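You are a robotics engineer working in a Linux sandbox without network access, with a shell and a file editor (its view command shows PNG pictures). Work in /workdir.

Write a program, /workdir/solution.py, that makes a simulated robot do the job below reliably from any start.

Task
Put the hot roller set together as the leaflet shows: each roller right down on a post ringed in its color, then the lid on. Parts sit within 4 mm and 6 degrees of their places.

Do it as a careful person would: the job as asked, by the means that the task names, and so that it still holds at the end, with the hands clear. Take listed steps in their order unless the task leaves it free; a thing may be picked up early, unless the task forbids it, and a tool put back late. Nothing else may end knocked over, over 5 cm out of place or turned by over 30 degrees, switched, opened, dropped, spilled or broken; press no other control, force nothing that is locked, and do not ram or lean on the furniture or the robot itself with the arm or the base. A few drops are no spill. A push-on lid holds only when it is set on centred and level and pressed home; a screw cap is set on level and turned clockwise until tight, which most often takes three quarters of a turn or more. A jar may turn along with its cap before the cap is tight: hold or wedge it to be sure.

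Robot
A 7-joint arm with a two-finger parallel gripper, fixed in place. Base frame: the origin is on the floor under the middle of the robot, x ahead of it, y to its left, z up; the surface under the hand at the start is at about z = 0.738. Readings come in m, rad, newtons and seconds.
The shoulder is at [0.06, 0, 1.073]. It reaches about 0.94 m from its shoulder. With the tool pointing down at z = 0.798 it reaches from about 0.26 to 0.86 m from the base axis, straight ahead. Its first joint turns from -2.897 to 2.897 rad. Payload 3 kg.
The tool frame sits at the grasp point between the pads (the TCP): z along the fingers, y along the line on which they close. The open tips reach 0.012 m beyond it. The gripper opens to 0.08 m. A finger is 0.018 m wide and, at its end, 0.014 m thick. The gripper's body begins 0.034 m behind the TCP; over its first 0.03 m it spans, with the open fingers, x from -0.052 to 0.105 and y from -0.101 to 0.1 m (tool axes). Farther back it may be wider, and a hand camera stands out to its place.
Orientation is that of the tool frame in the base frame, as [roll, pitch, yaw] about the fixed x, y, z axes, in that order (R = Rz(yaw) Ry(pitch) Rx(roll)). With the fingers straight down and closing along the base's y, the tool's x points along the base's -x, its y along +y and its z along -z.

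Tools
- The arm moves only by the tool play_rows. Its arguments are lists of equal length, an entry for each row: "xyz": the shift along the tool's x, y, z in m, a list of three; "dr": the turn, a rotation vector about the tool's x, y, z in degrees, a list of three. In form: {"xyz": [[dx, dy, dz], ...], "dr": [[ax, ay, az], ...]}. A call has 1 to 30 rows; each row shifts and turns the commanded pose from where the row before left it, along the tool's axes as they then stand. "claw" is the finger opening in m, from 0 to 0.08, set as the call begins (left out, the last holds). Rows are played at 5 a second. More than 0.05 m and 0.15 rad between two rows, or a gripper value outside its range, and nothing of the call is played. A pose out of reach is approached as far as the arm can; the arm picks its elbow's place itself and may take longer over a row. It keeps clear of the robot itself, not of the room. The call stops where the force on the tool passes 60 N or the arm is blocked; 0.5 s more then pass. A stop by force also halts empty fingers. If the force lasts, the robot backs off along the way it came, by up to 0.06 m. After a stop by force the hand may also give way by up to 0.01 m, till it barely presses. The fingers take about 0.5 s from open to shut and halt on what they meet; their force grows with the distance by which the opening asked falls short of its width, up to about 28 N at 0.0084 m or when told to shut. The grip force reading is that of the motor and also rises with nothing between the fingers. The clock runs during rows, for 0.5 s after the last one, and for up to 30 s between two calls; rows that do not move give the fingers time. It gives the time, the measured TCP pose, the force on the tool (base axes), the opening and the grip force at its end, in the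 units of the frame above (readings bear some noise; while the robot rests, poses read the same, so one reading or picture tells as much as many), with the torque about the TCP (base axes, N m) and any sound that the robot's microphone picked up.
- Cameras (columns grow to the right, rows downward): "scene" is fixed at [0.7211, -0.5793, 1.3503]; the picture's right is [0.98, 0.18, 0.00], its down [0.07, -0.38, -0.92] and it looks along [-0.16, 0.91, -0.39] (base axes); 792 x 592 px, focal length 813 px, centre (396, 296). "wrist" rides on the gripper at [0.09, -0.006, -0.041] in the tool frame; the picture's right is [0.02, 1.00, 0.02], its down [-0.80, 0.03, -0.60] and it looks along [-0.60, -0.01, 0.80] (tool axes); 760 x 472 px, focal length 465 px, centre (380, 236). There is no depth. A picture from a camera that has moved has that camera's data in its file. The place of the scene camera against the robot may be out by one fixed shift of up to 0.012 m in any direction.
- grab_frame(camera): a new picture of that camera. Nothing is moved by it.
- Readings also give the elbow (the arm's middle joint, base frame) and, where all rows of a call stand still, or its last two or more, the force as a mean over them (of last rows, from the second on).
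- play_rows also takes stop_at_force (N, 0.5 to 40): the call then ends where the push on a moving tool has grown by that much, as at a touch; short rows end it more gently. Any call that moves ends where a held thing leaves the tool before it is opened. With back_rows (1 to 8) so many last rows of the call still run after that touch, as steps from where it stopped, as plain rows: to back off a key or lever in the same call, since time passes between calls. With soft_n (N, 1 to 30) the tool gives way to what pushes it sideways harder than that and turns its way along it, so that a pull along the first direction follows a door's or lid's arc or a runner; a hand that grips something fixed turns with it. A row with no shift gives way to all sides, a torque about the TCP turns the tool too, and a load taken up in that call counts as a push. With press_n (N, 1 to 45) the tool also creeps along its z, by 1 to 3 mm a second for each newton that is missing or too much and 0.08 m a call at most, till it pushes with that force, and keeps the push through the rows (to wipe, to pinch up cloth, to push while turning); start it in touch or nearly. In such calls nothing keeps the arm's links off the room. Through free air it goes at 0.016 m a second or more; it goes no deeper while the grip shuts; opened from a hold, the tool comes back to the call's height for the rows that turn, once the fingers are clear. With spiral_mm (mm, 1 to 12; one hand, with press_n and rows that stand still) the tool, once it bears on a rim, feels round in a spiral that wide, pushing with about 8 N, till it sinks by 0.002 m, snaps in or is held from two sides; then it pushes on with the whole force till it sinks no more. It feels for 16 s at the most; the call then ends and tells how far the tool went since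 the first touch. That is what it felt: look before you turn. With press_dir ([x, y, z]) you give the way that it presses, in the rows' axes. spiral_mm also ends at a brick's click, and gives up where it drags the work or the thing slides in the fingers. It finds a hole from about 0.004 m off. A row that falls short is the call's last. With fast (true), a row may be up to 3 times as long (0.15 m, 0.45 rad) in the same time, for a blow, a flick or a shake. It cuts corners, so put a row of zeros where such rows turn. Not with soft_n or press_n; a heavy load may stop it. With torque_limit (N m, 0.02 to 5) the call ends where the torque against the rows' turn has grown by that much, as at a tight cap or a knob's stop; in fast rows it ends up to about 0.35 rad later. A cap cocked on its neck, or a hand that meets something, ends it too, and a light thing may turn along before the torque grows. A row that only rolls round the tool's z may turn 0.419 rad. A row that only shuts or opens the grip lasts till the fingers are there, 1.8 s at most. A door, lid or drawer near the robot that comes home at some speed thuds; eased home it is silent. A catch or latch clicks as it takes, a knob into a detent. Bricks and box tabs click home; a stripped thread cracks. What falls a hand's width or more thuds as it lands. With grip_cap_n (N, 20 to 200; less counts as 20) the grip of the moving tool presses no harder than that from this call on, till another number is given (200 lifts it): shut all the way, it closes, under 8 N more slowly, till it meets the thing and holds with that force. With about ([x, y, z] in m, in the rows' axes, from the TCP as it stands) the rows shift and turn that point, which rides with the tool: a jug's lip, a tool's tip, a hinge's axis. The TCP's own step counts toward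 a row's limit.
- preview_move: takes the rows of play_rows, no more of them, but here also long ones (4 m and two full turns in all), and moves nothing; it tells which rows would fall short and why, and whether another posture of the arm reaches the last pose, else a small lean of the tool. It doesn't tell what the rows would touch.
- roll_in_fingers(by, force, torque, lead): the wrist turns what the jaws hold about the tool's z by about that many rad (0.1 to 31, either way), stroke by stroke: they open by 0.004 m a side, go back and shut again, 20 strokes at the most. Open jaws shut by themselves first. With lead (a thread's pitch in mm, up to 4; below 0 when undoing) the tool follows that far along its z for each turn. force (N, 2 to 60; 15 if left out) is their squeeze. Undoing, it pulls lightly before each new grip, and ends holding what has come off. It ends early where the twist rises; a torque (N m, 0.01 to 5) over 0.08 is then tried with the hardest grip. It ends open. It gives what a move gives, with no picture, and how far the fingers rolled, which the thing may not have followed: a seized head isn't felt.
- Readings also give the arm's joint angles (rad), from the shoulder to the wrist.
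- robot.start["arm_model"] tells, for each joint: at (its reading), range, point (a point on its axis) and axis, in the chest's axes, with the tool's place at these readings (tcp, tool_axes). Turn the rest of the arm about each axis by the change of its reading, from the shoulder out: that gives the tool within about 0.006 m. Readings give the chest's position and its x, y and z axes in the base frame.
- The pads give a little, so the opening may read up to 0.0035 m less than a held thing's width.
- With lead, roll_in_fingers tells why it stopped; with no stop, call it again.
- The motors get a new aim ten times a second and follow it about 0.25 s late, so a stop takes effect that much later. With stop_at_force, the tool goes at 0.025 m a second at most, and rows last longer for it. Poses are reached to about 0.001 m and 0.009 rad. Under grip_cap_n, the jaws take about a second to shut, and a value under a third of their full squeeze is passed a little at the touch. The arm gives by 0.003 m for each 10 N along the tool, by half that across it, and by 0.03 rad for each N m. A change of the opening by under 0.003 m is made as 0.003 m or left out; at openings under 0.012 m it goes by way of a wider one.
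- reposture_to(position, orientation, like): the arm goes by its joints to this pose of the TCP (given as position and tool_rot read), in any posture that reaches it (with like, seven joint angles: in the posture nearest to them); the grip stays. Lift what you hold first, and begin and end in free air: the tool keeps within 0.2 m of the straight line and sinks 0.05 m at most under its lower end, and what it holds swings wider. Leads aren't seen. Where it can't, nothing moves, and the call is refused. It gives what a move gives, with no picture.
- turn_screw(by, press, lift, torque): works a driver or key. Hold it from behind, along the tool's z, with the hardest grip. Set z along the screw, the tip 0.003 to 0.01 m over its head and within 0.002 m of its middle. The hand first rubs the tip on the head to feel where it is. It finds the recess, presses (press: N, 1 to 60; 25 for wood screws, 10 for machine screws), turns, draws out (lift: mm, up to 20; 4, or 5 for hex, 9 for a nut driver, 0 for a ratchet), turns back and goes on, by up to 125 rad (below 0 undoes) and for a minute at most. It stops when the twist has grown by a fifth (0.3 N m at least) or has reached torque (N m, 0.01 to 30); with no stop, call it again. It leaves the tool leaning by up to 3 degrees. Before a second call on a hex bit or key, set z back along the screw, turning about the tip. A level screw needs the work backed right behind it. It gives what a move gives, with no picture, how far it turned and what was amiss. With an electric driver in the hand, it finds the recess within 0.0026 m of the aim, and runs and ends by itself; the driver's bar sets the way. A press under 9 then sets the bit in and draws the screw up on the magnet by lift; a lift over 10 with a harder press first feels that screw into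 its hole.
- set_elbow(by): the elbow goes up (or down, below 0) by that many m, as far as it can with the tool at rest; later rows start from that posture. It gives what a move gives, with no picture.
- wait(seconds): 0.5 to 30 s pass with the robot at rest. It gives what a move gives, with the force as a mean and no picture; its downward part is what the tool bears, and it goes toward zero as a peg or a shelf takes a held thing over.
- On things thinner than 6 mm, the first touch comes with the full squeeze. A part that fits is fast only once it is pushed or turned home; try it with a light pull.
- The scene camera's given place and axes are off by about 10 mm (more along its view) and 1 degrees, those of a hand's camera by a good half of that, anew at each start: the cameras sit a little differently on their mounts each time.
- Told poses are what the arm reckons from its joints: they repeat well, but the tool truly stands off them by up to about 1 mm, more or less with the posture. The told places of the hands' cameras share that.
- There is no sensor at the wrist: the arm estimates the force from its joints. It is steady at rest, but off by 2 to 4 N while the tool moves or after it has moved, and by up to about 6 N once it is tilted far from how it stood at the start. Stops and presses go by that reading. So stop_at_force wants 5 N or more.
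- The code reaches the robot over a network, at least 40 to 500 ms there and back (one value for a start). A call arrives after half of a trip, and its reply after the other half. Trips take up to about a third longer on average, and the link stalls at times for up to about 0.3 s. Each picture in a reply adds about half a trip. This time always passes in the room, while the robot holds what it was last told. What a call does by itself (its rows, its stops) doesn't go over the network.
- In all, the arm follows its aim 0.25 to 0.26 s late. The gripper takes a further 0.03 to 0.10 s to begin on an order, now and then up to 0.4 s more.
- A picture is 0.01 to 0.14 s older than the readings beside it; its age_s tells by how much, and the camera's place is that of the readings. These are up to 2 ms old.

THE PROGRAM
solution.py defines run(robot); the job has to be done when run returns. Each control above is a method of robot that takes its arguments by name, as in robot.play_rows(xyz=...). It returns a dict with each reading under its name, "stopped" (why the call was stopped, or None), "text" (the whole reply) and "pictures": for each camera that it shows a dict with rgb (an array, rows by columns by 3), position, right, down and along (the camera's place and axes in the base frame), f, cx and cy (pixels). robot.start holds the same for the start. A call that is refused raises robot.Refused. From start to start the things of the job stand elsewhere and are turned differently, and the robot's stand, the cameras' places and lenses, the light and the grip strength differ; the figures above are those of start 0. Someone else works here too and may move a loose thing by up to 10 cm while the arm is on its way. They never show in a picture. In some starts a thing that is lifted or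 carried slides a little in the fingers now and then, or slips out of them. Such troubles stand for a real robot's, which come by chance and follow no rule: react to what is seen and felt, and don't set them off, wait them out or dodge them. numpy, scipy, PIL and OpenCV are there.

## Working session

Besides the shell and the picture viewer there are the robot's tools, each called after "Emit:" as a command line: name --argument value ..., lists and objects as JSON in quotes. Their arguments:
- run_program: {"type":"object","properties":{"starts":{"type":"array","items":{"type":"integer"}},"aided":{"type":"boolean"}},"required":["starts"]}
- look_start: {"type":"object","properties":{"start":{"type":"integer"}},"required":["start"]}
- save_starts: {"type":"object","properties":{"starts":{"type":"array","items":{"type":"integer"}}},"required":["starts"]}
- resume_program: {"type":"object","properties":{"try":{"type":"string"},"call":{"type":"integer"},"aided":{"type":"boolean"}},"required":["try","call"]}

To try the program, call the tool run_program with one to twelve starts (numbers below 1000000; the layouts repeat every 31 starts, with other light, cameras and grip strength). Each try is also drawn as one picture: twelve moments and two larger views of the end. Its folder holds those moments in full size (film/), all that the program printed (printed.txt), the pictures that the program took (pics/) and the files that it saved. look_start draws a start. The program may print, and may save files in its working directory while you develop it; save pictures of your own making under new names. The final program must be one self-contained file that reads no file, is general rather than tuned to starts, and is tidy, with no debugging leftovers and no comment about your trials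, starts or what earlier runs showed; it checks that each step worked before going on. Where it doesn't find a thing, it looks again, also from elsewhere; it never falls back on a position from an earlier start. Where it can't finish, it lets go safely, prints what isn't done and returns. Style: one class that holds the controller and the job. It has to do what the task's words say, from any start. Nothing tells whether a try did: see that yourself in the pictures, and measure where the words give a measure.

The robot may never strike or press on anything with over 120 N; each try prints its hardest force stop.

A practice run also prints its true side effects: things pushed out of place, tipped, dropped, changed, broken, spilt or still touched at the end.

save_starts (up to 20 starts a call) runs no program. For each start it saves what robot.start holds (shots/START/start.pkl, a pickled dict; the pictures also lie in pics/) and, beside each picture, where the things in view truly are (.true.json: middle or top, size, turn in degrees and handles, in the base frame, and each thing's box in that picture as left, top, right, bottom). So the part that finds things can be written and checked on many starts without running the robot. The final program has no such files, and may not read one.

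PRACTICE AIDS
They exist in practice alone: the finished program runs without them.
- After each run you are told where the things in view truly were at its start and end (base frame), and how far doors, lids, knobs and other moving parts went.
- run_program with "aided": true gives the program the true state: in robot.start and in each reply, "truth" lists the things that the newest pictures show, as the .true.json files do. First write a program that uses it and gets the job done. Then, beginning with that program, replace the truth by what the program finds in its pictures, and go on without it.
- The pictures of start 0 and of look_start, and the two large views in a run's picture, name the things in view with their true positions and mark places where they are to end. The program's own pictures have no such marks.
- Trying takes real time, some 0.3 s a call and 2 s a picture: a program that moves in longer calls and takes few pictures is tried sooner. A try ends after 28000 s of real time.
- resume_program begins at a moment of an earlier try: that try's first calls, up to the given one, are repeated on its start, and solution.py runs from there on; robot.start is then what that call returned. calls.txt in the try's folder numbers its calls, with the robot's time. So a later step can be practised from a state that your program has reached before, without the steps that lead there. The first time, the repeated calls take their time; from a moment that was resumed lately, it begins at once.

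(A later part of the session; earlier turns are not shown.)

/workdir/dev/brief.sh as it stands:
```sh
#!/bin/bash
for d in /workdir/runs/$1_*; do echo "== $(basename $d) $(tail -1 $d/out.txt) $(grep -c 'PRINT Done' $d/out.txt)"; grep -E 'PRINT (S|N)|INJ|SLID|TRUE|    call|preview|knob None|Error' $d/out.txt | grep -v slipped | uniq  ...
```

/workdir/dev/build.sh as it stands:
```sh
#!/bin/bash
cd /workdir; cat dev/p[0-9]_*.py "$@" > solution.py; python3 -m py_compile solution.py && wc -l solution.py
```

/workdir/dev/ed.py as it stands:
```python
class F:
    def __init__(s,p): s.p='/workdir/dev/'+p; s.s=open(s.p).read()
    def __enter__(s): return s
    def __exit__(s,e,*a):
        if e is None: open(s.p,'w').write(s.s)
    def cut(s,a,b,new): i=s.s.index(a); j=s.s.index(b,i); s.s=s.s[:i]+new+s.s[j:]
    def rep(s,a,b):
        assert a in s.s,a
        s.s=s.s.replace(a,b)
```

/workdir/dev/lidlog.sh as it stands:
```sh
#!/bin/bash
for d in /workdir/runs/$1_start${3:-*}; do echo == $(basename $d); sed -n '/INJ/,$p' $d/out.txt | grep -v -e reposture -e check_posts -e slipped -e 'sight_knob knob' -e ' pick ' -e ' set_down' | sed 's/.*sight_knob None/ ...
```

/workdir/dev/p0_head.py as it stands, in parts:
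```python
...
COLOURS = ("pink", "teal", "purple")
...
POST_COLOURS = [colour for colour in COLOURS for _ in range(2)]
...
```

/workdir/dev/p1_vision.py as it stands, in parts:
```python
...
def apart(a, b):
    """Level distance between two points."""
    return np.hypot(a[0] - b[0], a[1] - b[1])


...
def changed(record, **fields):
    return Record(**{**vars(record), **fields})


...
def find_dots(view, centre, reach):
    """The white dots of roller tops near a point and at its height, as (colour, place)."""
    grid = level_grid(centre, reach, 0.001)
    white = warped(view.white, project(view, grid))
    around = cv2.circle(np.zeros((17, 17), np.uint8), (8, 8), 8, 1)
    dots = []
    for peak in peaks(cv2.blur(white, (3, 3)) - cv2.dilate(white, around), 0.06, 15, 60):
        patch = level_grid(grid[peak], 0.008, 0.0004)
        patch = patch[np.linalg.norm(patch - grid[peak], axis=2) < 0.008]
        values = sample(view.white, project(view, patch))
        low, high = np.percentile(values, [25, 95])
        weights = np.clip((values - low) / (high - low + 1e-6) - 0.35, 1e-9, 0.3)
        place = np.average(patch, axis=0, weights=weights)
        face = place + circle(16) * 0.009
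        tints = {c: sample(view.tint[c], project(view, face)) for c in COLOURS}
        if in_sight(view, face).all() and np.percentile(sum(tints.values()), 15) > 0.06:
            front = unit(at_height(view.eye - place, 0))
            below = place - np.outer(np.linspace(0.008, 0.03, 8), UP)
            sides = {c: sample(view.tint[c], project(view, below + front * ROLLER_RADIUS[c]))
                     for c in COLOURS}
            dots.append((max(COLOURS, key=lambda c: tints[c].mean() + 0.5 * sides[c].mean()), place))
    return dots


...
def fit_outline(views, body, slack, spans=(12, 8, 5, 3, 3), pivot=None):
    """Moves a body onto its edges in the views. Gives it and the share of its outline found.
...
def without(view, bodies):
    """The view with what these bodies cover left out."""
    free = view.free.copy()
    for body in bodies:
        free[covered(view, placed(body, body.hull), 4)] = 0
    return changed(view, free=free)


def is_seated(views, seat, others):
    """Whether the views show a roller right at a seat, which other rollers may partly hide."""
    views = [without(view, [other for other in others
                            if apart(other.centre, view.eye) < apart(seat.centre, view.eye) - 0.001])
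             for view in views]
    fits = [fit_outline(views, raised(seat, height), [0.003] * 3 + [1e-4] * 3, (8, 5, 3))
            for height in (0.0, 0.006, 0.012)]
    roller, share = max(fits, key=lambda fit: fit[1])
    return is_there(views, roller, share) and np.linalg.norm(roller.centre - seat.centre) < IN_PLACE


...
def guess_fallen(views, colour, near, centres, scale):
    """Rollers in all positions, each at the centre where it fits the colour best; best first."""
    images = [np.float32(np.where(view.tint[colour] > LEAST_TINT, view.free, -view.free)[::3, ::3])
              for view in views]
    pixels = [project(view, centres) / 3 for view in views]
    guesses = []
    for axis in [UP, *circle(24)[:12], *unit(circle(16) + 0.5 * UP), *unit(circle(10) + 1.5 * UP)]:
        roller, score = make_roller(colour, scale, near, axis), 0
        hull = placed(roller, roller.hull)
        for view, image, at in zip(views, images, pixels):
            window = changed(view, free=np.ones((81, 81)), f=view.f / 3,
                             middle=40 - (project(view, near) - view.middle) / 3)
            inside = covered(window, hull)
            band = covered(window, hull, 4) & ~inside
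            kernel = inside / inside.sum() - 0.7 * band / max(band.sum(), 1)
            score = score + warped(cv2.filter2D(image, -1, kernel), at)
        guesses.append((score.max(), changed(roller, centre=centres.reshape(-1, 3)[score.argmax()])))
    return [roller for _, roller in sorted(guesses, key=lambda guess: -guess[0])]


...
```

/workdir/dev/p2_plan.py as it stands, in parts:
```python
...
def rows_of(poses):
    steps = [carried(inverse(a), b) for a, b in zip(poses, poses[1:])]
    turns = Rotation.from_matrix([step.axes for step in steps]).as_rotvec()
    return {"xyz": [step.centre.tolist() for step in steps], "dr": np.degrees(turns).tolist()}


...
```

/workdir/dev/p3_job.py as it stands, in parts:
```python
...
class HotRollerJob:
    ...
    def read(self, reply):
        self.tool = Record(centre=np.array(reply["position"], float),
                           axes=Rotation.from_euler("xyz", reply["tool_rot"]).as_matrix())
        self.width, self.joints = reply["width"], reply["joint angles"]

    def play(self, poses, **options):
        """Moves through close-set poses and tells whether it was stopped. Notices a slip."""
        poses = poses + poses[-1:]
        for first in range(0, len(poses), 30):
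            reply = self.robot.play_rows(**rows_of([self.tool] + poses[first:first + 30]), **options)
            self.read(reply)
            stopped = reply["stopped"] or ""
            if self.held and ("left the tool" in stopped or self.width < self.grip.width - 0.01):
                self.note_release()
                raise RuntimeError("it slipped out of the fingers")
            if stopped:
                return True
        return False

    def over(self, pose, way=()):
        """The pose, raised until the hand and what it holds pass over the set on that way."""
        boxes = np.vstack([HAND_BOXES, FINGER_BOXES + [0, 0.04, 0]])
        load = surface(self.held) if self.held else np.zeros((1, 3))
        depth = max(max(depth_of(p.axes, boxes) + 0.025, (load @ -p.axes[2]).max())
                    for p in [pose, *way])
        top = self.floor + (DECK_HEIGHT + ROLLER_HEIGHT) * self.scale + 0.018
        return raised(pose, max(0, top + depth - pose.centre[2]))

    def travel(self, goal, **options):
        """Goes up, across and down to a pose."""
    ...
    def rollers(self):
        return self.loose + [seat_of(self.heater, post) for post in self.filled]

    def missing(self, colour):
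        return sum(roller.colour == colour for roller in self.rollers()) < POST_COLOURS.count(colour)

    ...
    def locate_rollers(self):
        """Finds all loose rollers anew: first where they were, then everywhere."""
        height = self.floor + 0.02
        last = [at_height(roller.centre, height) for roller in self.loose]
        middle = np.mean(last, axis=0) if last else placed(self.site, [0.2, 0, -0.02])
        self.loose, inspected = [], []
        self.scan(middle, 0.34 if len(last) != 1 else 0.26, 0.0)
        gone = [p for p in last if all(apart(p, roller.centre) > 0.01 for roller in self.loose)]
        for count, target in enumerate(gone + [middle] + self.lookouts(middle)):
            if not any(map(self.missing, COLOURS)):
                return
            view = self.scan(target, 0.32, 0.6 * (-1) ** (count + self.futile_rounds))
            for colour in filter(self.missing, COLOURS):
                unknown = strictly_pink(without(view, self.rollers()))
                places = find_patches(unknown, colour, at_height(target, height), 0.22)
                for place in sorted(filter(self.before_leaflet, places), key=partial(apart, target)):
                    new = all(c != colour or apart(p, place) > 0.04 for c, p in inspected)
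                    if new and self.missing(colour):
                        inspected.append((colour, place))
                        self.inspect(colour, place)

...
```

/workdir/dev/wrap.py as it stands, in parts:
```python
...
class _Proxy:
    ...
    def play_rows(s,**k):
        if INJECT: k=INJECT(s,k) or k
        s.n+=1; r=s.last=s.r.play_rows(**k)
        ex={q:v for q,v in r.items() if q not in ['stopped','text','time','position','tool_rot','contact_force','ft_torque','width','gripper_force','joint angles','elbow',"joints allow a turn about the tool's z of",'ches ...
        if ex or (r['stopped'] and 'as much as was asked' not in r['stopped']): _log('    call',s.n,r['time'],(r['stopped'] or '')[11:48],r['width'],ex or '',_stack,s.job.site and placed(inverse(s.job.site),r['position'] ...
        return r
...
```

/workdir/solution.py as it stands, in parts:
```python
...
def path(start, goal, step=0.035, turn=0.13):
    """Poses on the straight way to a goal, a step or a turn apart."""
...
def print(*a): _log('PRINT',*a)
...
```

Emit:
run_program --starts '[152,155,157,158]' --aided true

```text
start 152: the program ran to its end; ended at 350 s after 210 calls; force stops 0; side effects: none; picture: runs/024_start152/film.png
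truly, at the start (base frame, m): small pink roller middle [0.549, 0.057, 0.769], turned -129.0 degrees; small pink roller middle [0.684, -0.107, 0.769], turned 75.0 degrees; medium teal roller middle [0.748, -0.149, 0.769], turned -48.0 degrees; medium teal roller middle [0.679, 0.05, 0.769], turned -13.0 degrees; large purple roller middle [0.57, -0.075, 0.769], turned -41.0 degrees; large purple roller middle [0.783, -0.009, 0.769], turned 41.0 degrees; heater lid middle [0.627, 0.43, 0.786], turned 144.0 degrees; roller heater middle [0.649, 0.19, 0.783], turned -88.0 degrees
truly, at the end (base frame, m): small pink roller middle [0.617, 0.245, 0.814], turned -129.0 degrees; small pink roller middle [0.676, 0.247, 0.814], turned 45.0 degrees; medium teal roller middle [0.619, 0.195, 0.814], turned -76.0 degrees; medium teal roller middle [0.678, 0.197, 0.814], turned -20.0 degrees; large purple roller middle [0.622, 0.137, 0.814], turned 19.0 degrees; large purple roller middle [0.681, 0.14, 0.814], turned -3.0 degrees; heater lid middle [0.65, 0.189, 0.824], turned -88.0 degrees; roller heater middle [0.649, 0.19, 0.783], turned -88.0 degrees; roller board middle [0.658, 0.191, 0.735], turned -88.0 degrees; roller leaflet middle [0.928, 0.211, 0.865], turned -88.0 degrees

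start 155: the program ran to its end; ended at 328 s after 191 calls; force stops 0; side effects: none; picture: runs/024_start155/film.png
truly, at the start (base frame, m): small pink roller middle [0.575, 0.35, 0.774], turned 100.0 degrees; small pink roller middle [0.734, 0.3, 0.774], turned 140.0 degrees; medium teal roller middle [0.755, 0.378, 0.774], turned -129.0 degrees; medium teal roller middle [0.637, 0.391, 0.774], turned 152.0 degrees; large purple roller middle [0.621, 0.26, 0.774], turned -164.0 degrees; large purple roller middle [0.712, 0.468, 0.774], turned -56.0 degrees; heater lid middle [0.352, 0.743, 0.791], turned -128.0 degrees
truly, at the end (base frame, m): small pink roller middle [0.454, 0.554, 0.82], turned 116.0 degrees; small pink roller middle [0.498, 0.594, 0.82], turned 156.0 degrees; medium teal roller middle [0.531, 0.557, 0.82], turned -84.0 degrees; medium teal roller middle [0.487, 0.518, 0.82], turned -164.0 degrees; large purple roller middle [0.525, 0.475, 0.82], turned 165.0 degrees; large purple roller middle [0.569, 0.515, 0.82], turned 94.0 degrees; heater lid middle [0.513, 0.533, 0.83], turned -48.0 degrees; roller heater middle [0.513, 0.533, 0.789], turned -48.0 degrees; roller board middle [0.52, 0.539, 0.741], turned -48.0 degrees; roller leaflet middle [0.722, 0.723, 0.871], turned -48.0 degrees

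start 157: the program ran to its end; ended at 324 s after 195 calls; force stops 0; side effects: none; picture: runs/024_start157/film.png
truly, at the start (base frame, m): small pink roller middle [0.534, 0.393, 0.78], turned -160.0 degrees; small pink roller middle [0.721, 0.381, 0.78], turned 93.0 degrees; medium teal roller middle [0.796, 0.429, 0.78], turned 63.0 degrees; medium teal roller middle [0.639, 0.421, 0.78], turned -122.0 degrees; large purple roller middle [0.663, 0.289, 0.78], turned 41.0 degrees; large purple roller middle [0.684, 0.514, 0.78], turned 171.0 degrees; heater lid middle [0.286, 0.68, 0.797], turned -157.0 degrees
truly, at the end (base frame, m): small pink roller middle [0.425, 0.57, 0.826], turned -131.0 degrees; small pink roller middle [0.465, 0.615, 0.826], turned 63.0 degrees; medium teal roller middle [0.461, 0.536, 0.826], turned 126.0 degrees; medium teal roller middle [0.503, 0.58, 0.826], turned -151.0 degrees; large purple roller middle [0.505, 0.498, 0.826], turned 12.0 degrees; large purple roller middle [0.545, 0.542, 0.826], turned -144.0 degrees; heater lid middle [0.486, 0.554, 0.836], turned 138.0 degrees; roller heater middle [0.486, 0.555, 0.795], turned -42.0 degrees; roller board middle [0.492, 0.561, 0.746], turned -42.0 degrees; roller leaflet middle [0.692, 0.738, 0.876], turned -39.0 degrees

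start 158: the program ran to its end; ended at 332 s after 202 calls; force stops 0; side effects: none; picture: runs/024_start158/film.png
truly, at the start (base frame, m): small pink roller middle [0.482, 0.392, 0.768], turned 20.0 degrees; small pink roller middle [0.633, 0.393, 0.768], turned -37.0 degrees; medium teal roller middle [0.699, 0.412, 0.768], turned -16.0 degrees; medium teal roller middle [0.559, 0.437, 0.768], turned 176.0 degrees; large purple roller middle [0.606, 0.333, 0.768], turned -112.0 degrees; large purple roller middle [0.64, 0.479, 0.768], turned -96.0 degrees; heater lid middle [0.263, 0.752, 0.786], turned 38.0 degrees
truly, at the end (base frame, m): small pink roller middle [0.36, 0.567, 0.815], turned 21.0 degrees; small pink roller middle [0.398, 0.613, 0.815], turned -68.0 degrees; medium teal roller middle [0.436, 0.581, 0.815], turned 2.0 degrees; medium teal roller middle [0.399, 0.535, 0.815], turned -168.0 degrees; large purple roller middle [0.443, 0.498, 0.815], turned -51.0 degrees; large purple roller middle [0.482, 0.544, 0.815], turned -141.0 degrees; heater lid middle [0.424, 0.554, 0.825], turned -39.0 degrees; roller heater middle [0.422, 0.554, 0.783], turned -39.0 degrees; roller board middle [0.428, 0.561, 0.734], turned -39.0 degrees; roller leaflet middle [0.63, 0.738, 0.864], turned -37.0 degrees
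```

```bash
cd /workdir && dev/lidlog.sh 024 10 | grep -v -e cpu -e Done | cut -c1-110; python3 - <<'E'
import sys; sys.path.insert(0,'dev')
from ed import F
with F('p3_job.py') as f:
    f.rep('''self.scale + 0.018
''','''self.scale + 0.018
        if self.lid_taken and not self.held:  # the lid may be propped up on the rollers
            top += 0.04
''')
E
dev/build.sh; awk 'length>100{print FILENAME": "FNR": "length}' dev/p[0-3]_*.py; python3 -m pyflakes solution.py 2>&1 | head; python3 - <<'E'
import ast,re
s=open('/workdir/solution.py').read(); t=ast.parse(s)
names=[n.name for n in ast.walk(t) if isinstance(n,ast.FunctionDef)]+[x.id for n in t.body if isinstance(n,ast.Assign) for x in ast.walk(n.targets[0]) if isinstance(x,ast.Name)]+[(a.asname or a.name) for n in t.body if isinstance(n,(ast.Import,ast.ImportFrom)) for a in n.names]
print([n for n in names if len(re.findall(r'\b'+n+r'\b',s))<2])
E
```

```text
== 024_start152
 1 INJ drop None 17 24 [-64.   11.6 172.6]
 1 188/p56 locate_lid knob [-104.2   43.8  121.1] axis [-47.4  35.1  80.8] yaw -33.1; False
 1 190/p56 plan grip k-10 [-106.9   45.9  127.6] lean [ 1.7 26.1] psi 33 cost 0.25; grip k-10 [  1.    0.  131
 1 193/p57 lower 0.1; [-0.3, -0.2, 0.3]
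 1 200/p58 lower -0.3; [0.2, -0.8, 0.1]
 1 210/p62 locate_lid knob [  1.4   1.1 124.4] yaw -0.7; False
== 024_start155
 1 INJ drop None 11 17 [-95.1   8.1 173. ]
 1 169/p49 locate_lid knob [-107.8   39.2  121.6] axis [-52.1  27.   81. ] yaw -25.9; False
 1 171/p49 plan grip k-30 [-110.4   40.6  130.8] lean [0.7 5.9] psi 48 cost 0.05; grip k-30 [  3.    0.  133.5
 1 174/p50 lower -0.1; [1.1, 0.9, -0.5]
 1 181/p51 lower 0.3; [0.0, -0.4, -1.6]
 1 191/p55 locate_lid knob [ -0.4   0.  124.9] yaw -0.2; False
== 024_start157
 1 INJ drop None 9 15 [-103.7  -19.2  174.8]
 1 169/p49 locate_lid knob [-129.9  -11.9  135.3] axis [-56.7  24.7  78.5] yaw 32.6; False
 1 171/p49 plan grip k-10 [-133.7  -11.   141.5] lean [-24.2  19.7] psi 13 cost 1.21; grip k-10 [ -0.   -1.  1
 1 175/p50 lower 0.2; [-2.3, -1.0, -1.2]
 1 179/p51 check_hold SLID [1.2 0.  5.9] [-0.  0.  0.] TRUE [-5.5  1.1  1.9] tilt 6
 1 183/p51 lower 10.6; [-0.3, -0.7, -0.1]
 1     call 184 305.9 row 2: it sank and bears again, or is 0.0481 {'the tool went since the first touch': [-0
 1 185/p51 lower -2.4; [0.1, 0.5, -1.0]
 1 195/p55 locate_lid knob [  0.1  -1.1 126.6] yaw 0.3; False
== 024_start158
 1 INJ drop None 13 17 [-45.9   9.6 174.9]
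 1 163/p46 locate_lid knob [-93.  -18.2 121.7] axis [-30.5  -2.2  95.2] yaw 19.0; False
 1 165/p46 plan grip k-10 [-94.3 -18.1 129. ] lean [4.3 7.3] psi 94 cost 0.21; grip k-10 [  1.    0.  133.8] l
 1 : it is no longer where it was seen.
 1 179/p52 locate_lid knob [-93.4 -19.9 124.9] axis [-44.5  -9.2  89.1] yaw 15.2; False
 1 181/p52 plan grip k10 [-95.8 -20.3 131.9] lean [ -1.5 -17. ] psi -90 cost 0.17; grip k10 [  1.    0.  133.8
 1 184/p53 lower 0.2; [-0.2, 0.5, 1.7]
 1 188/p54 check_hold  TRUE [-1.9  1.7 -3.1] tilt 4
 1 192/p54 lower 3.2; [-0.1, -0.2, -1.0]
 1 202/p58 locate_lid knob [  1.2   1.4 127.1] yaw -0.6; False
1432 solution.py
dev/p1_vision.py: 250: 101
dev/p1_vision.py: 538: 101
dev/p1_vision.py: 590: 101
dev/p3_job.py: 38: 101
dev/p3_job.py: 194: 101
dev/p3_job.py: 252: 101
python3.13: No module named pyflakes
['__init__']
```

```bash
cd /workdir && python3 - <<'E'
import sys; sys.path.insert(0,'dev')
from ed import F
with F('p1_vision.py') as f:
    f.rep("            dots.append((max(COLOURS, key=lambda c: tints[c].mean() + 0.5 * sides[c].mean()), place))","            colour = max(COLOURS, key=lambda c: tints[c].mean() + 0.5 * sides[c].mean())\n            dots.append((colour, place))")
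    f.cut("    views = [without(view, [other for other in others","    fits = [fit_outline(views, raised","""    views = [without(view, [roller for roller in others
                            if apart(seat.centre, view.eye) - apart(roller.centre, view.eye) > 1e-3])
             for view in views]
""".replace("roller","body"))
    f.rep("        guesses.append((score.max(), changed(roller, centre=centres.reshape(-1, 3)[score.argmax()])))","        centre = centres.reshape(-1, 3)[score.argmax()]\n        guesses.append((score.max(), changed(roller, centre=centre)))")
with F('p3_job.py') as f:
    f.rep("            reply = self.robot.play_rows(**rows_of([self.tool] + poses[first:first + 30]), **options)","            rows = rows_of([self.tool] + poses[first:first + 30])\n            reply = self.robot.play_rows(**rows, **options)")
    f.rep("        return sum(roller.colour == colour for roller in self.rollers()) < POST_COLOURS.count(colour)","        known = [roller.colour for roller in self.rollers()]\n        return known.count(colour) < POST_COLOURS.count(colour)")
    f.rep("                for place in sorted(filter(self.before_leaflet, places), key=partial(apart, target)):","                places.sort(key=partial(apart, target))\n                for place in filter(self.before_leaflet, places):")
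E
awk 'length>100{print FILENAME": "FNR": "length}' dev/p[0-3]_*.py; dev/build.sh dev/wrap.py
```

```text
1506 solution.py
```

Emit:
run_program --starts '[200,201,202,203,204,205,206,207,208,209,210,211]'

```text
start 200: the program ran to its end; ended at 320 s after 163 calls; force stops 0; side effects: none; picture: runs/025_start200/film.png
truly, at the start (base frame, m): small pink roller middle [0.572, -0.138, 0.778], turned -52.0 degrees; small pink roller middle [0.676, -0.27, 0.778], turned -113.0 degrees; medium teal roller middle [0.746, -0.282, 0.778], turned 142.0 degrees; medium teal roller middle [0.675, -0.178, 0.778], turned 11.0 degrees; large purple roller middle [0.588, -0.249, 0.778], turned -98.0 degrees; large purple roller middle [0.775, -0.189, 0.778], turned -27.0 degrees; heater lid middle [0.639, 0.244, 0.795], turned -167.0 degrees
truly, at the end (base frame, m): small pink roller middle [0.644, 0.068, 0.824], turned -53.0 degrees; small pink roller middle [0.702, 0.067, 0.824], turned -128.0 degrees; medium teal roller middle [0.643, 0.018, 0.824], turned 156.0 degrees; medium teal roller middle [0.702, 0.018, 0.824], turned -35.0 degrees; large purple roller middle [0.642, -0.039, 0.824], turned -113.0 degrees; large purple roller middle [0.701, -0.039, 0.824], turned -56.0 degrees; heater lid middle [0.673, 0.012, 0.833], turned -91.0 degrees; roller heater middle [0.672, 0.013, 0.793], turned -91.0 degrees; roller board middle [0.682, 0.013, 0.745], turned -91.0 degrees; roller leaflet middle [0.957, 0.014, 0.874], turned -92.0 degrees

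start 201: the program ran to its end; ended at 279 s after 164 calls; force stops 0; side effects: none; picture: runs/025_start201/film.png
truly, at the start (base frame, m): small pink roller middle [0.598, -0.096, 0.782], turned 47.0 degrees; small pink roller middle [0.671, -0.278, 0.782], turned 52.0 degrees; medium teal roller middle [0.741, -0.264, 0.782], turned -179.0 degrees; medium teal roller middle [0.668, -0.154, 0.782], turned -91.0 degrees; large purple roller middle [0.592, -0.255, 0.782], turned 154.0 degrees; large purple roller middle [0.762, -0.156, 0.782], turned 100.0 degrees; heater lid middle [0.641, 0.295, 0.8], turned 48.0 degrees; roller heater middle [0.666, 0.034, 0.797], turned -87.0 degrees; roller board middle [0.675, 0.034, 0.748], turned -87.0 degrees
truly, at the end (base frame, m): small pink roller middle [0.633, 0.088, 0.829], turned 47.0 degrees; small pink roller middle [0.694, 0.092, 0.829], turned 36.0 degrees; medium teal roller middle [0.697, 0.041, 0.829], turned -179.0 degrees; medium teal roller middle [0.636, 0.038, 0.829], turned -150.0 degrees; large purple roller middle [0.639, -0.021, 0.829], turned 140.0 degrees; large purple roller middle [0.7, -0.018, 0.829], turned 70.0 degrees; heater lid middle [0.666, 0.033, 0.839], turned 93.0 degrees; roller heater middle [0.666, 0.034, 0.797], turned -87.0 degrees; roller board middle [0.675, 0.034, 0.748], turned -87.0 degrees; roller leaflet middle [0.944, 0.076, 0.878], turned -88.0 degrees

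start 202: the program ran to its end; ended at 276 s after 164 calls; force stops 0; side effects: none; picture: runs/025_start202/film.png
truly, at the start (base frame, m): small pink roller middle [0.495, 0.351, 0.781], turned 166.0 degrees; small pink roller middle [0.638, 0.298, 0.781], turned -45.0 degrees; medium teal roller middle [0.725, 0.374, 0.781], turned 156.0 degrees; medium teal roller middle [0.558, 0.398, 0.781], turned -107.0 degrees; large purple roller middle [0.579, 0.305, 0.781], turned 47.0 degrees; large purple roller middle [0.624, 0.51, 0.781], turned -172.0 degrees; heater lid middle [0.266, 0.779, 0.799], turned -112.0 degrees; coral towel middle [0.783, 0.106, 0.766], its own corners [[0.679, 0.165, 0.751], [0.72, 0.058, 0.751], [0.782, -0.045, 0.752], [0.715, 0.171, 0.787]], 29% lying open
truly, at the end (base frame, m): small pink roller middle [0.399, 0.556, 0.828], turned -150.0 degrees; small pink roller middle [0.445, 0.595, 0.828], turned -45.0 degrees; medium teal roller middle [0.479, 0.557, 0.828], turned -143.0 degrees; medium teal roller middle [0.432, 0.517, 0.828], turned -106.0 degrees; large purple roller middle [0.471, 0.473, 0.828], turned 16.0 degrees; large purple roller middle [0.517, 0.512, 0.828], turned -127.0 degrees; heater lid middle [0.459, 0.533, 0.838], turned -49.0 degrees; roller heater middle [0.459, 0.533, 0.797], turned -49.0 degrees; roller board middle [0.466, 0.539, 0.747], turned -49.0 degrees; roller leaflet middle [0.684, 0.701, 0.877], turned -48.0 degrees

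start 203: the program ran to its end; ended at 279 s after 168 calls; force stops 0; side effects: none; picture: runs/025_start203/film.png
truly, at the start (base frame, m): small pink roller middle [0.593, -0.015, 0.774], turned -117.0 degrees; small pink roller middle [0.647, -0.159, 0.774], turned -98.0 degrees; medium teal roller middle [0.726, -0.162, 0.774], turned -61.0 degrees; medium teal roller middle [0.656, -0.051, 0.774], turned -103.0 degrees; large purple roller middle [0.578, -0.141, 0.774], turned 129.0 degrees; large purple roller middle [0.732, -0.061, 0.774], turned 5.0 degrees; heater lid middle [0.629, 0.402, 0.792], turned -72.0 degrees; coral towel middle [0.611, -0.403, 0.758], its own corners [[0.572, -0.29, 0.742], [0.532, -0.397, 0.743], [0.511, -0.516, 0.744], [0.604, -0.309, 0.779]], 29% lying open
truly, at the end (base frame, m): small pink roller middle [0.682, 0.188, 0.821], turned 180.0 degrees; small pink roller middle [0.621, 0.188, 0.821], turned -128.0 degrees; medium teal roller middle [0.682, 0.136, 0.821], turned -60.0 degrees; medium teal roller middle [0.62, 0.138, 0.821], turned -103.0 degrees; large purple roller middle [0.62, 0.079, 0.821], turned 98.0 degrees; large purple roller middle [0.681, 0.078, 0.821], turned -26.0 degrees; heater lid middle [0.651, 0.131, 0.831], turned -90.0 degrees; roller heater middle [0.651, 0.131, 0.789], turned -91.0 degrees; roller board middle [0.66, 0.131, 0.739], turned -91.0 degrees; roller leaflet middle [0.921, 0.145, 0.869], turned -90.0 degrees

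start 204: the program ran to its end; ended at 272 s after 165 calls; force stops 0; side effects: none; picture: runs/025_start204/film.png
truly, at the start (base frame, m): small pink roller middle [0.567, -0.17, 0.777], turned 59.0 degrees; small pink roller middle [0.632, -0.345, 0.777], turned 111.0 degrees; medium teal roller middle [0.738, -0.354, 0.777], turned 102.0 degrees; medium teal roller middle [0.66, -0.226, 0.777], turned -69.0 degrees; large purple roller middle [0.564, -0.341, 0.777], turned 3.0 degrees; large purple roller middle [0.745, -0.26, 0.777], turned -109.0 degrees; heater lid middle [0.631, 0.184, 0.795], turned 77.0 degrees; roller heater middle [0.665, -0.046, 0.793], turned -92.0 degrees; roller board middle [0.675, -0.047, 0.743], turned -92.0 degrees
truly, at the end (base frame, m): small pink roller middle [0.636, 0.012, 0.825], turned 90.0 degrees; small pink roller middle [0.698, 0.01, 0.825], turned 141.0 degrees; medium teal roller middle [0.635, -0.04, 0.825], turned 101.0 degrees; medium teal roller middle [0.697, -0.041, 0.825], turned -84.0 degrees; large purple roller middle [0.633, -0.099, 0.825], turned -13.0 degrees; large purple roller middle [0.694, -0.102, 0.825], turned -140.0 degrees; heater lid middle [0.665, -0.047, 0.835], turned 88.0 degrees; roller heater middle [0.665, -0.046, 0.793], turned -92.0 degrees; roller board middle [0.675, -0.047, 0.743], turned -92.0 degrees; roller leaflet middle [0.941, -0.125, 0.873], turned -92.0 degrees

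start 205: the program ran to its end; ended at 305 s after 163 calls; force stops 0; side effects: none; picture: runs/025_start205/film.png
truly, at the start (base frame, m): small pink roller middle [0.486, 0.44, 0.767], turned 65.0 degrees; small pink roller middle [0.646, 0.408, 0.767], turned 126.0 degrees; medium teal roller middle [0.702, 0.484, 0.767], turned 35.0 degrees; medium teal roller middle [0.535, 0.491, 0.767], turned -179.0 degrees; large purple roller middle [0.565, 0.378, 0.767], turned -104.0 degrees; large purple roller middle [0.628, 0.543, 0.767], turned -47.0 degrees; heater lid middle [0.218, 0.761, 0.783], turned 48.0 degrees; roller heater middle [0.418, 0.611, 0.781], turned -44.0 degrees; roller board middle [0.425, 0.618, 0.734], turned -44.0 degrees
truly, at the end (base frame, m): small pink roller middle [0.359, 0.629, 0.811], turned 96.0 degrees; small pink roller middle [0.4, 0.67, 0.811], turned 170.0 degrees; medium teal roller middle [0.433, 0.636, 0.811], turned 49.0 degrees; medium teal roller middle [0.394, 0.594, 0.811], turned -164.0 degrees; large purple roller middle [0.434, 0.555, 0.811], turned -45.0 degrees; large purple roller middle [0.474, 0.597, 0.811], turned -2.0 degrees; heater lid middle [0.419, 0.611, 0.821], turned 136.0 degrees; roller heater middle [0.418, 0.611, 0.781], turned -44.0 degrees; roller board middle [0.425, 0.618, 0.734], turned -44.0 degrees; roller leaflet middle [0.567, 0.85, 0.864], turned -43.0 degrees

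start 206: the program ran to its end; ended at 321 s after 184 calls; force stops 0; side effects: none; picture: runs/025_start206/film.png
truly, at the start (base frame, m): small pink roller middle [0.561, 0.001, 0.774], turned -105.0 degrees; small pink roller middle [0.658, -0.148, 0.774], turned -73.0 degrees; medium teal roller middle [0.765, -0.1, 0.774], turned -35.0 degrees; medium teal roller middle [0.666, -0.034, 0.774], turned 97.0 degrees; large purple roller middle [0.571, -0.153, 0.774], turned -8.0 degrees; large purple roller middle [0.762, -0.039, 0.774], turned 99.0 degrees; heater lid middle [0.605, 0.416, 0.792], turned 141.0 degrees
truly, at the end (base frame, m): small pink roller middle [0.604, 0.191, 0.821], turned -75.0 degrees; small pink roller middle [0.664, 0.198, 0.821], turned -59.0 degrees; medium teal roller middle [0.67, 0.149, 0.821], turned -34.0 degrees; medium teal roller middle [0.61, 0.141, 0.821], turned 49.0 degrees; large purple roller middle [0.616, 0.082, 0.821], turned 53.0 degrees; large purple roller middle [0.677, 0.09, 0.821], turned 54.0 degrees; heater lid middle [0.64, 0.139, 0.831], turned 96.0 degrees; roller heater middle [0.64, 0.139, 0.789], turned -83.0 degrees; roller board middle [0.65, 0.14, 0.74], turned -83.0 degrees; roller leaflet middle [0.914, 0.213, 0.87], turned -83.0 degrees

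start 207: the program ran to its end; ended at 249 s after 163 calls; force stops 0; side effects: none; picture: runs/025_start207/film.png
truly, at the start (base frame, m): small pink roller middle [0.559, 0.055, 0.769], turned 47.0 degrees; small pink roller middle [0.661, -0.076, 0.769], turned 0.0 degrees; medium teal roller middle [0.742, -0.104, 0.769], turned 1.0 degrees; medium teal roller middle [0.646, 0.034, 0.769], turned -99.0 degrees; large purple roller middle [0.564, -0.097, 0.769], turned 46.0 degrees; large purple roller middle [0.733, 0.0, 0.769], turned -55.0 degrees; heater lid middle [0.643, 0.477, 0.786], turned 16.0 degrees; roller heater middle [0.634, 0.183, 0.784], turned -83.0 degrees; roller board middle [0.644, 0.184, 0.736], turned -83.0 degrees
truly, at the end (base frame, m): small pink roller middle [0.599, 0.234, 0.815], turned 77.0 degrees; small pink roller middle [0.657, 0.242, 0.815], turned 45.0 degrees; medium teal roller middle [0.663, 0.193, 0.815], turned 0.0 degrees; medium teal roller middle [0.605, 0.186, 0.815], turned -100.0 degrees; large purple roller middle [0.611, 0.129, 0.815], turned 106.0 degrees; large purple roller middle [0.67, 0.136, 0.815], turned -100.0 degrees; heater lid middle [0.635, 0.183, 0.824], turned 97.0 degrees; roller heater middle [0.634, 0.183, 0.784], turned -83.0 degrees; roller board middle [0.644, 0.184, 0.736], turned -83.0 degrees; roller leaflet middle [0.912, 0.216, 0.866], turned -83.0 degrees

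start 208: the program ran to its end; ended at 324 s after 169 calls; force stops 0; side effects: none; picture: runs/025_start208/film.png
truly, at the start (base frame, m): small pink roller middle [0.576, 0.013, 0.773], turned 32.0 degrees; small pink roller middle [0.705, -0.102, 0.773], turned -58.0 degrees; medium teal roller middle [0.761, -0.112, 0.773], turned -123.0 degrees; medium teal roller middle [0.685, 0.025, 0.773], turned -117.0 degrees; large purple roller middle [0.56, -0.109, 0.773], turned 77.0 degrees; large purple roller middle [0.765, 0.009, 0.773], turned -83.0 degrees; heater lid middle [0.632, 0.449, 0.791], turned 173.0 degrees; roller heater middle [0.672, 0.16, 0.789], turned -88.0 degrees; roller board middle [0.682, 0.16, 0.739], turned -88.0 degrees
truly, at the end (base frame, m): small pink roller middle [0.64, 0.215, 0.821], turned 48.0 degrees; small pink roller middle [0.701, 0.217, 0.821], turned -89.0 degrees; medium teal roller middle [0.702, 0.167, 0.821], turned -122.0 degrees; medium teal roller middle [0.642, 0.165, 0.821], turned -148.0 degrees; large purple roller middle [0.644, 0.105, 0.821], turned 137.0 degrees; large purple roller middle [0.705, 0.108, 0.821], turned -114.0 degrees; heater lid middle [0.673, 0.158, 0.83], turned 92.0 degrees; roller heater middle [0.672, 0.16, 0.789], turned -88.0 degrees; roller board middle [0.682, 0.16, 0.739], turned -88.0 degrees; roller leaflet middle [0.949, 0.19, 0.869], turned -86.0 degrees

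start 209: the program ran to its end; ended at 285 s after 165 calls; force stops 0; side effects: none; picture: runs/025_start209/film.png
truly, at the start (base frame, m): small pink roller middle [0.585, 0.064, 0.771], turned 72.0 degrees; small pink roller middle [0.716, -0.109, 0.771], turned 151.0 degrees; medium teal roller middle [0.764, -0.066, 0.771], turned -121.0 degrees; medium teal roller middle [0.676, 0.021, 0.771], turned -37.0 degrees; large purple roller middle [0.583, -0.095, 0.771], turned -100.0 degrees; large purple roller middle [0.77, 0.021, 0.771], turned 96.0 degrees; heater lid middle [0.629, 0.417, 0.788], turned -10.0 degrees; coral towel middle [0.685, -0.337, 0.755], its own corners [[0.634, -0.228, 0.739], [0.606, -0.339, 0.74], [0.597, -0.459, 0.741], [0.668, -0.244, 0.776]], 29% lying open
truly, at the end (base frame, m): small pink roller middle [0.632, 0.253, 0.818], turned 101.0 degrees; small pink roller middle [0.692, 0.259, 0.818], turned 151.0 degrees; medium teal roller middle [0.697, 0.208, 0.818], turned 150.0 degrees; medium teal roller middle [0.636, 0.203, 0.818], turned -36.0 degrees; large purple roller middle [0.642, 0.144, 0.818], turned -39.0 degrees; large purple roller middle [0.703, 0.149, 0.818], turned 55.0 degrees; heater lid middle [0.667, 0.2, 0.828], turned -85.0 degrees; roller heater middle [0.667, 0.199, 0.786], turned -85.0 degrees; roller board middle [0.677, 0.2, 0.736], turned -85.0 degrees; roller leaflet middle [0.934, 0.189, 0.866], turned -84.0 degrees

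start 210: the program ran to its end; ended at 275 s after 164 calls; force stops 0; side effects: none; picture: runs/025_start210/film.png
truly, at the start (base frame, m): small pink roller middle [0.522, 0.399, 0.784], turned -154.0 degrees; small pink roller middle [0.7, 0.328, 0.784], turned -93.0 degrees; medium teal roller middle [0.785, 0.374, 0.784], turned 32.0 degrees; medium teal roller middle [0.624, 0.412, 0.784], turned -146.0 degrees; large purple roller middle [0.62, 0.307, 0.784], turned 18.0 degrees; large purple roller middle [0.654, 0.509, 0.784], turned 133.0 degrees; heater lid middle [0.315, 0.678, 0.802], turned 51.0 degrees
truly, at the end (base frame, m): small pink roller middle [0.426, 0.565, 0.832], turned -154.0 degrees; small pink roller middle [0.47, 0.608, 0.832], turned -93.0 degrees; medium teal roller middle [0.506, 0.572, 0.832], turned 2.0 degrees; medium teal roller middle [0.462, 0.529, 0.832], turned 167.0 degrees; large purple roller middle [0.505, 0.487, 0.832], turned -13.0 degrees; large purple roller middle [0.548, 0.531, 0.832], turned 104.0 degrees; heater lid middle [0.489, 0.546, 0.842], turned 136.0 degrees; roller heater middle [0.488, 0.546, 0.8], turned -45.0 degrees; roller board middle [0.495, 0.553, 0.75], turned -45.0 degrees; roller leaflet middle [0.664, 0.769, 0.879], turned -43.0 degrees

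start 211: the program ran to its end; ended at 339 s after 165 calls; force stops 0; side effects: none; picture: runs/025_start211/film.png
truly, at the start (base frame, m): small pink roller middle [0.599, -0.105, 0.782], turned -50.0 degrees; small pink roller middle [0.671, -0.2, 0.782], turned -39.0 degrees; medium teal roller middle [0.729, -0.226, 0.782], turned 72.0 degrees; medium teal roller middle [0.671, -0.089, 0.782], turned -154.0 degrees; large purple roller middle [0.587, -0.201, 0.782], turned -135.0 degrees; large purple roller middle [0.749, -0.076, 0.782], turned -113.0 degrees; heater lid middle [0.609, 0.306, 0.8], turned 9.0 degrees; roller heater middle [0.658, 0.074, 0.797], turned -92.0 degrees; roller board middle [0.668, 0.074, 0.748], turned -92.0 degrees
truly, at the end (base frame, m): small pink roller middle [0.63, 0.131, 0.829], turned -50.0 degrees; small pink roller middle [0.69, 0.129, 0.829], turned -55.0 degrees; medium teal roller middle [0.689, 0.079, 0.829], turned 22.0 degrees; medium teal roller middle [0.629, 0.08, 0.829], turned -169.0 degrees; large purple roller middle [0.627, 0.022, 0.829], turned -165.0 degrees; large purple roller middle [0.687, 0.021, 0.829], turned -143.0 degrees; heater lid middle [0.658, 0.073, 0.838], turned 89.0 degrees; roller heater middle [0.658, 0.074, 0.797], turned -92.0 degrees; roller board middle [0.668, 0.074, 0.748], turned -92.0 degrees; roller leaflet middle [0.938, 0.006, 0.878], turned -92.0 degrees
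```

```bash
cd /workdir && dev/brief.sh 025 5
```

```text
== 025_start200 cpu 21 time 319 calls 163 pics 47 1
150/p42 t292 check_hold SLID [-0.1  0.3  4.5] [-0.  -0.1 -0. ]
== 025_start201 cpu 21 time 279 calls 164 pics 47 1
== 025_start202 cpu 20 time 275 calls 164 pics 47 1
== 025_start203 cpu 21 time 279 calls 168 pics 49 1
== 025_start204 cpu 21 time 271 calls 165 pics 48 1
== 025_start205 cpu 18 time 304 calls 163 pics 47 1
== 025_start206 cpu 24 time 321 calls 184 pics 55 1
PRINT Setback: it is no longer where it was seen.
== 025_start207 cpu 21 time 249 calls 163 pics 47 1
== 025_start208 cpu 21 time 324 calls 169 pics 50 1
== 025_start209 cpu 20 time 285 calls 165 pics 48 1
== 025_start210 cpu 19 time 275 calls 164 pics 47 1
151/p42 t251 check_hold SLID [ 0.  -0.1  3.4] [ 0. -0.  0.]
== 025_start211 cpu 21 time 338 calls 165 pics 47 1
```

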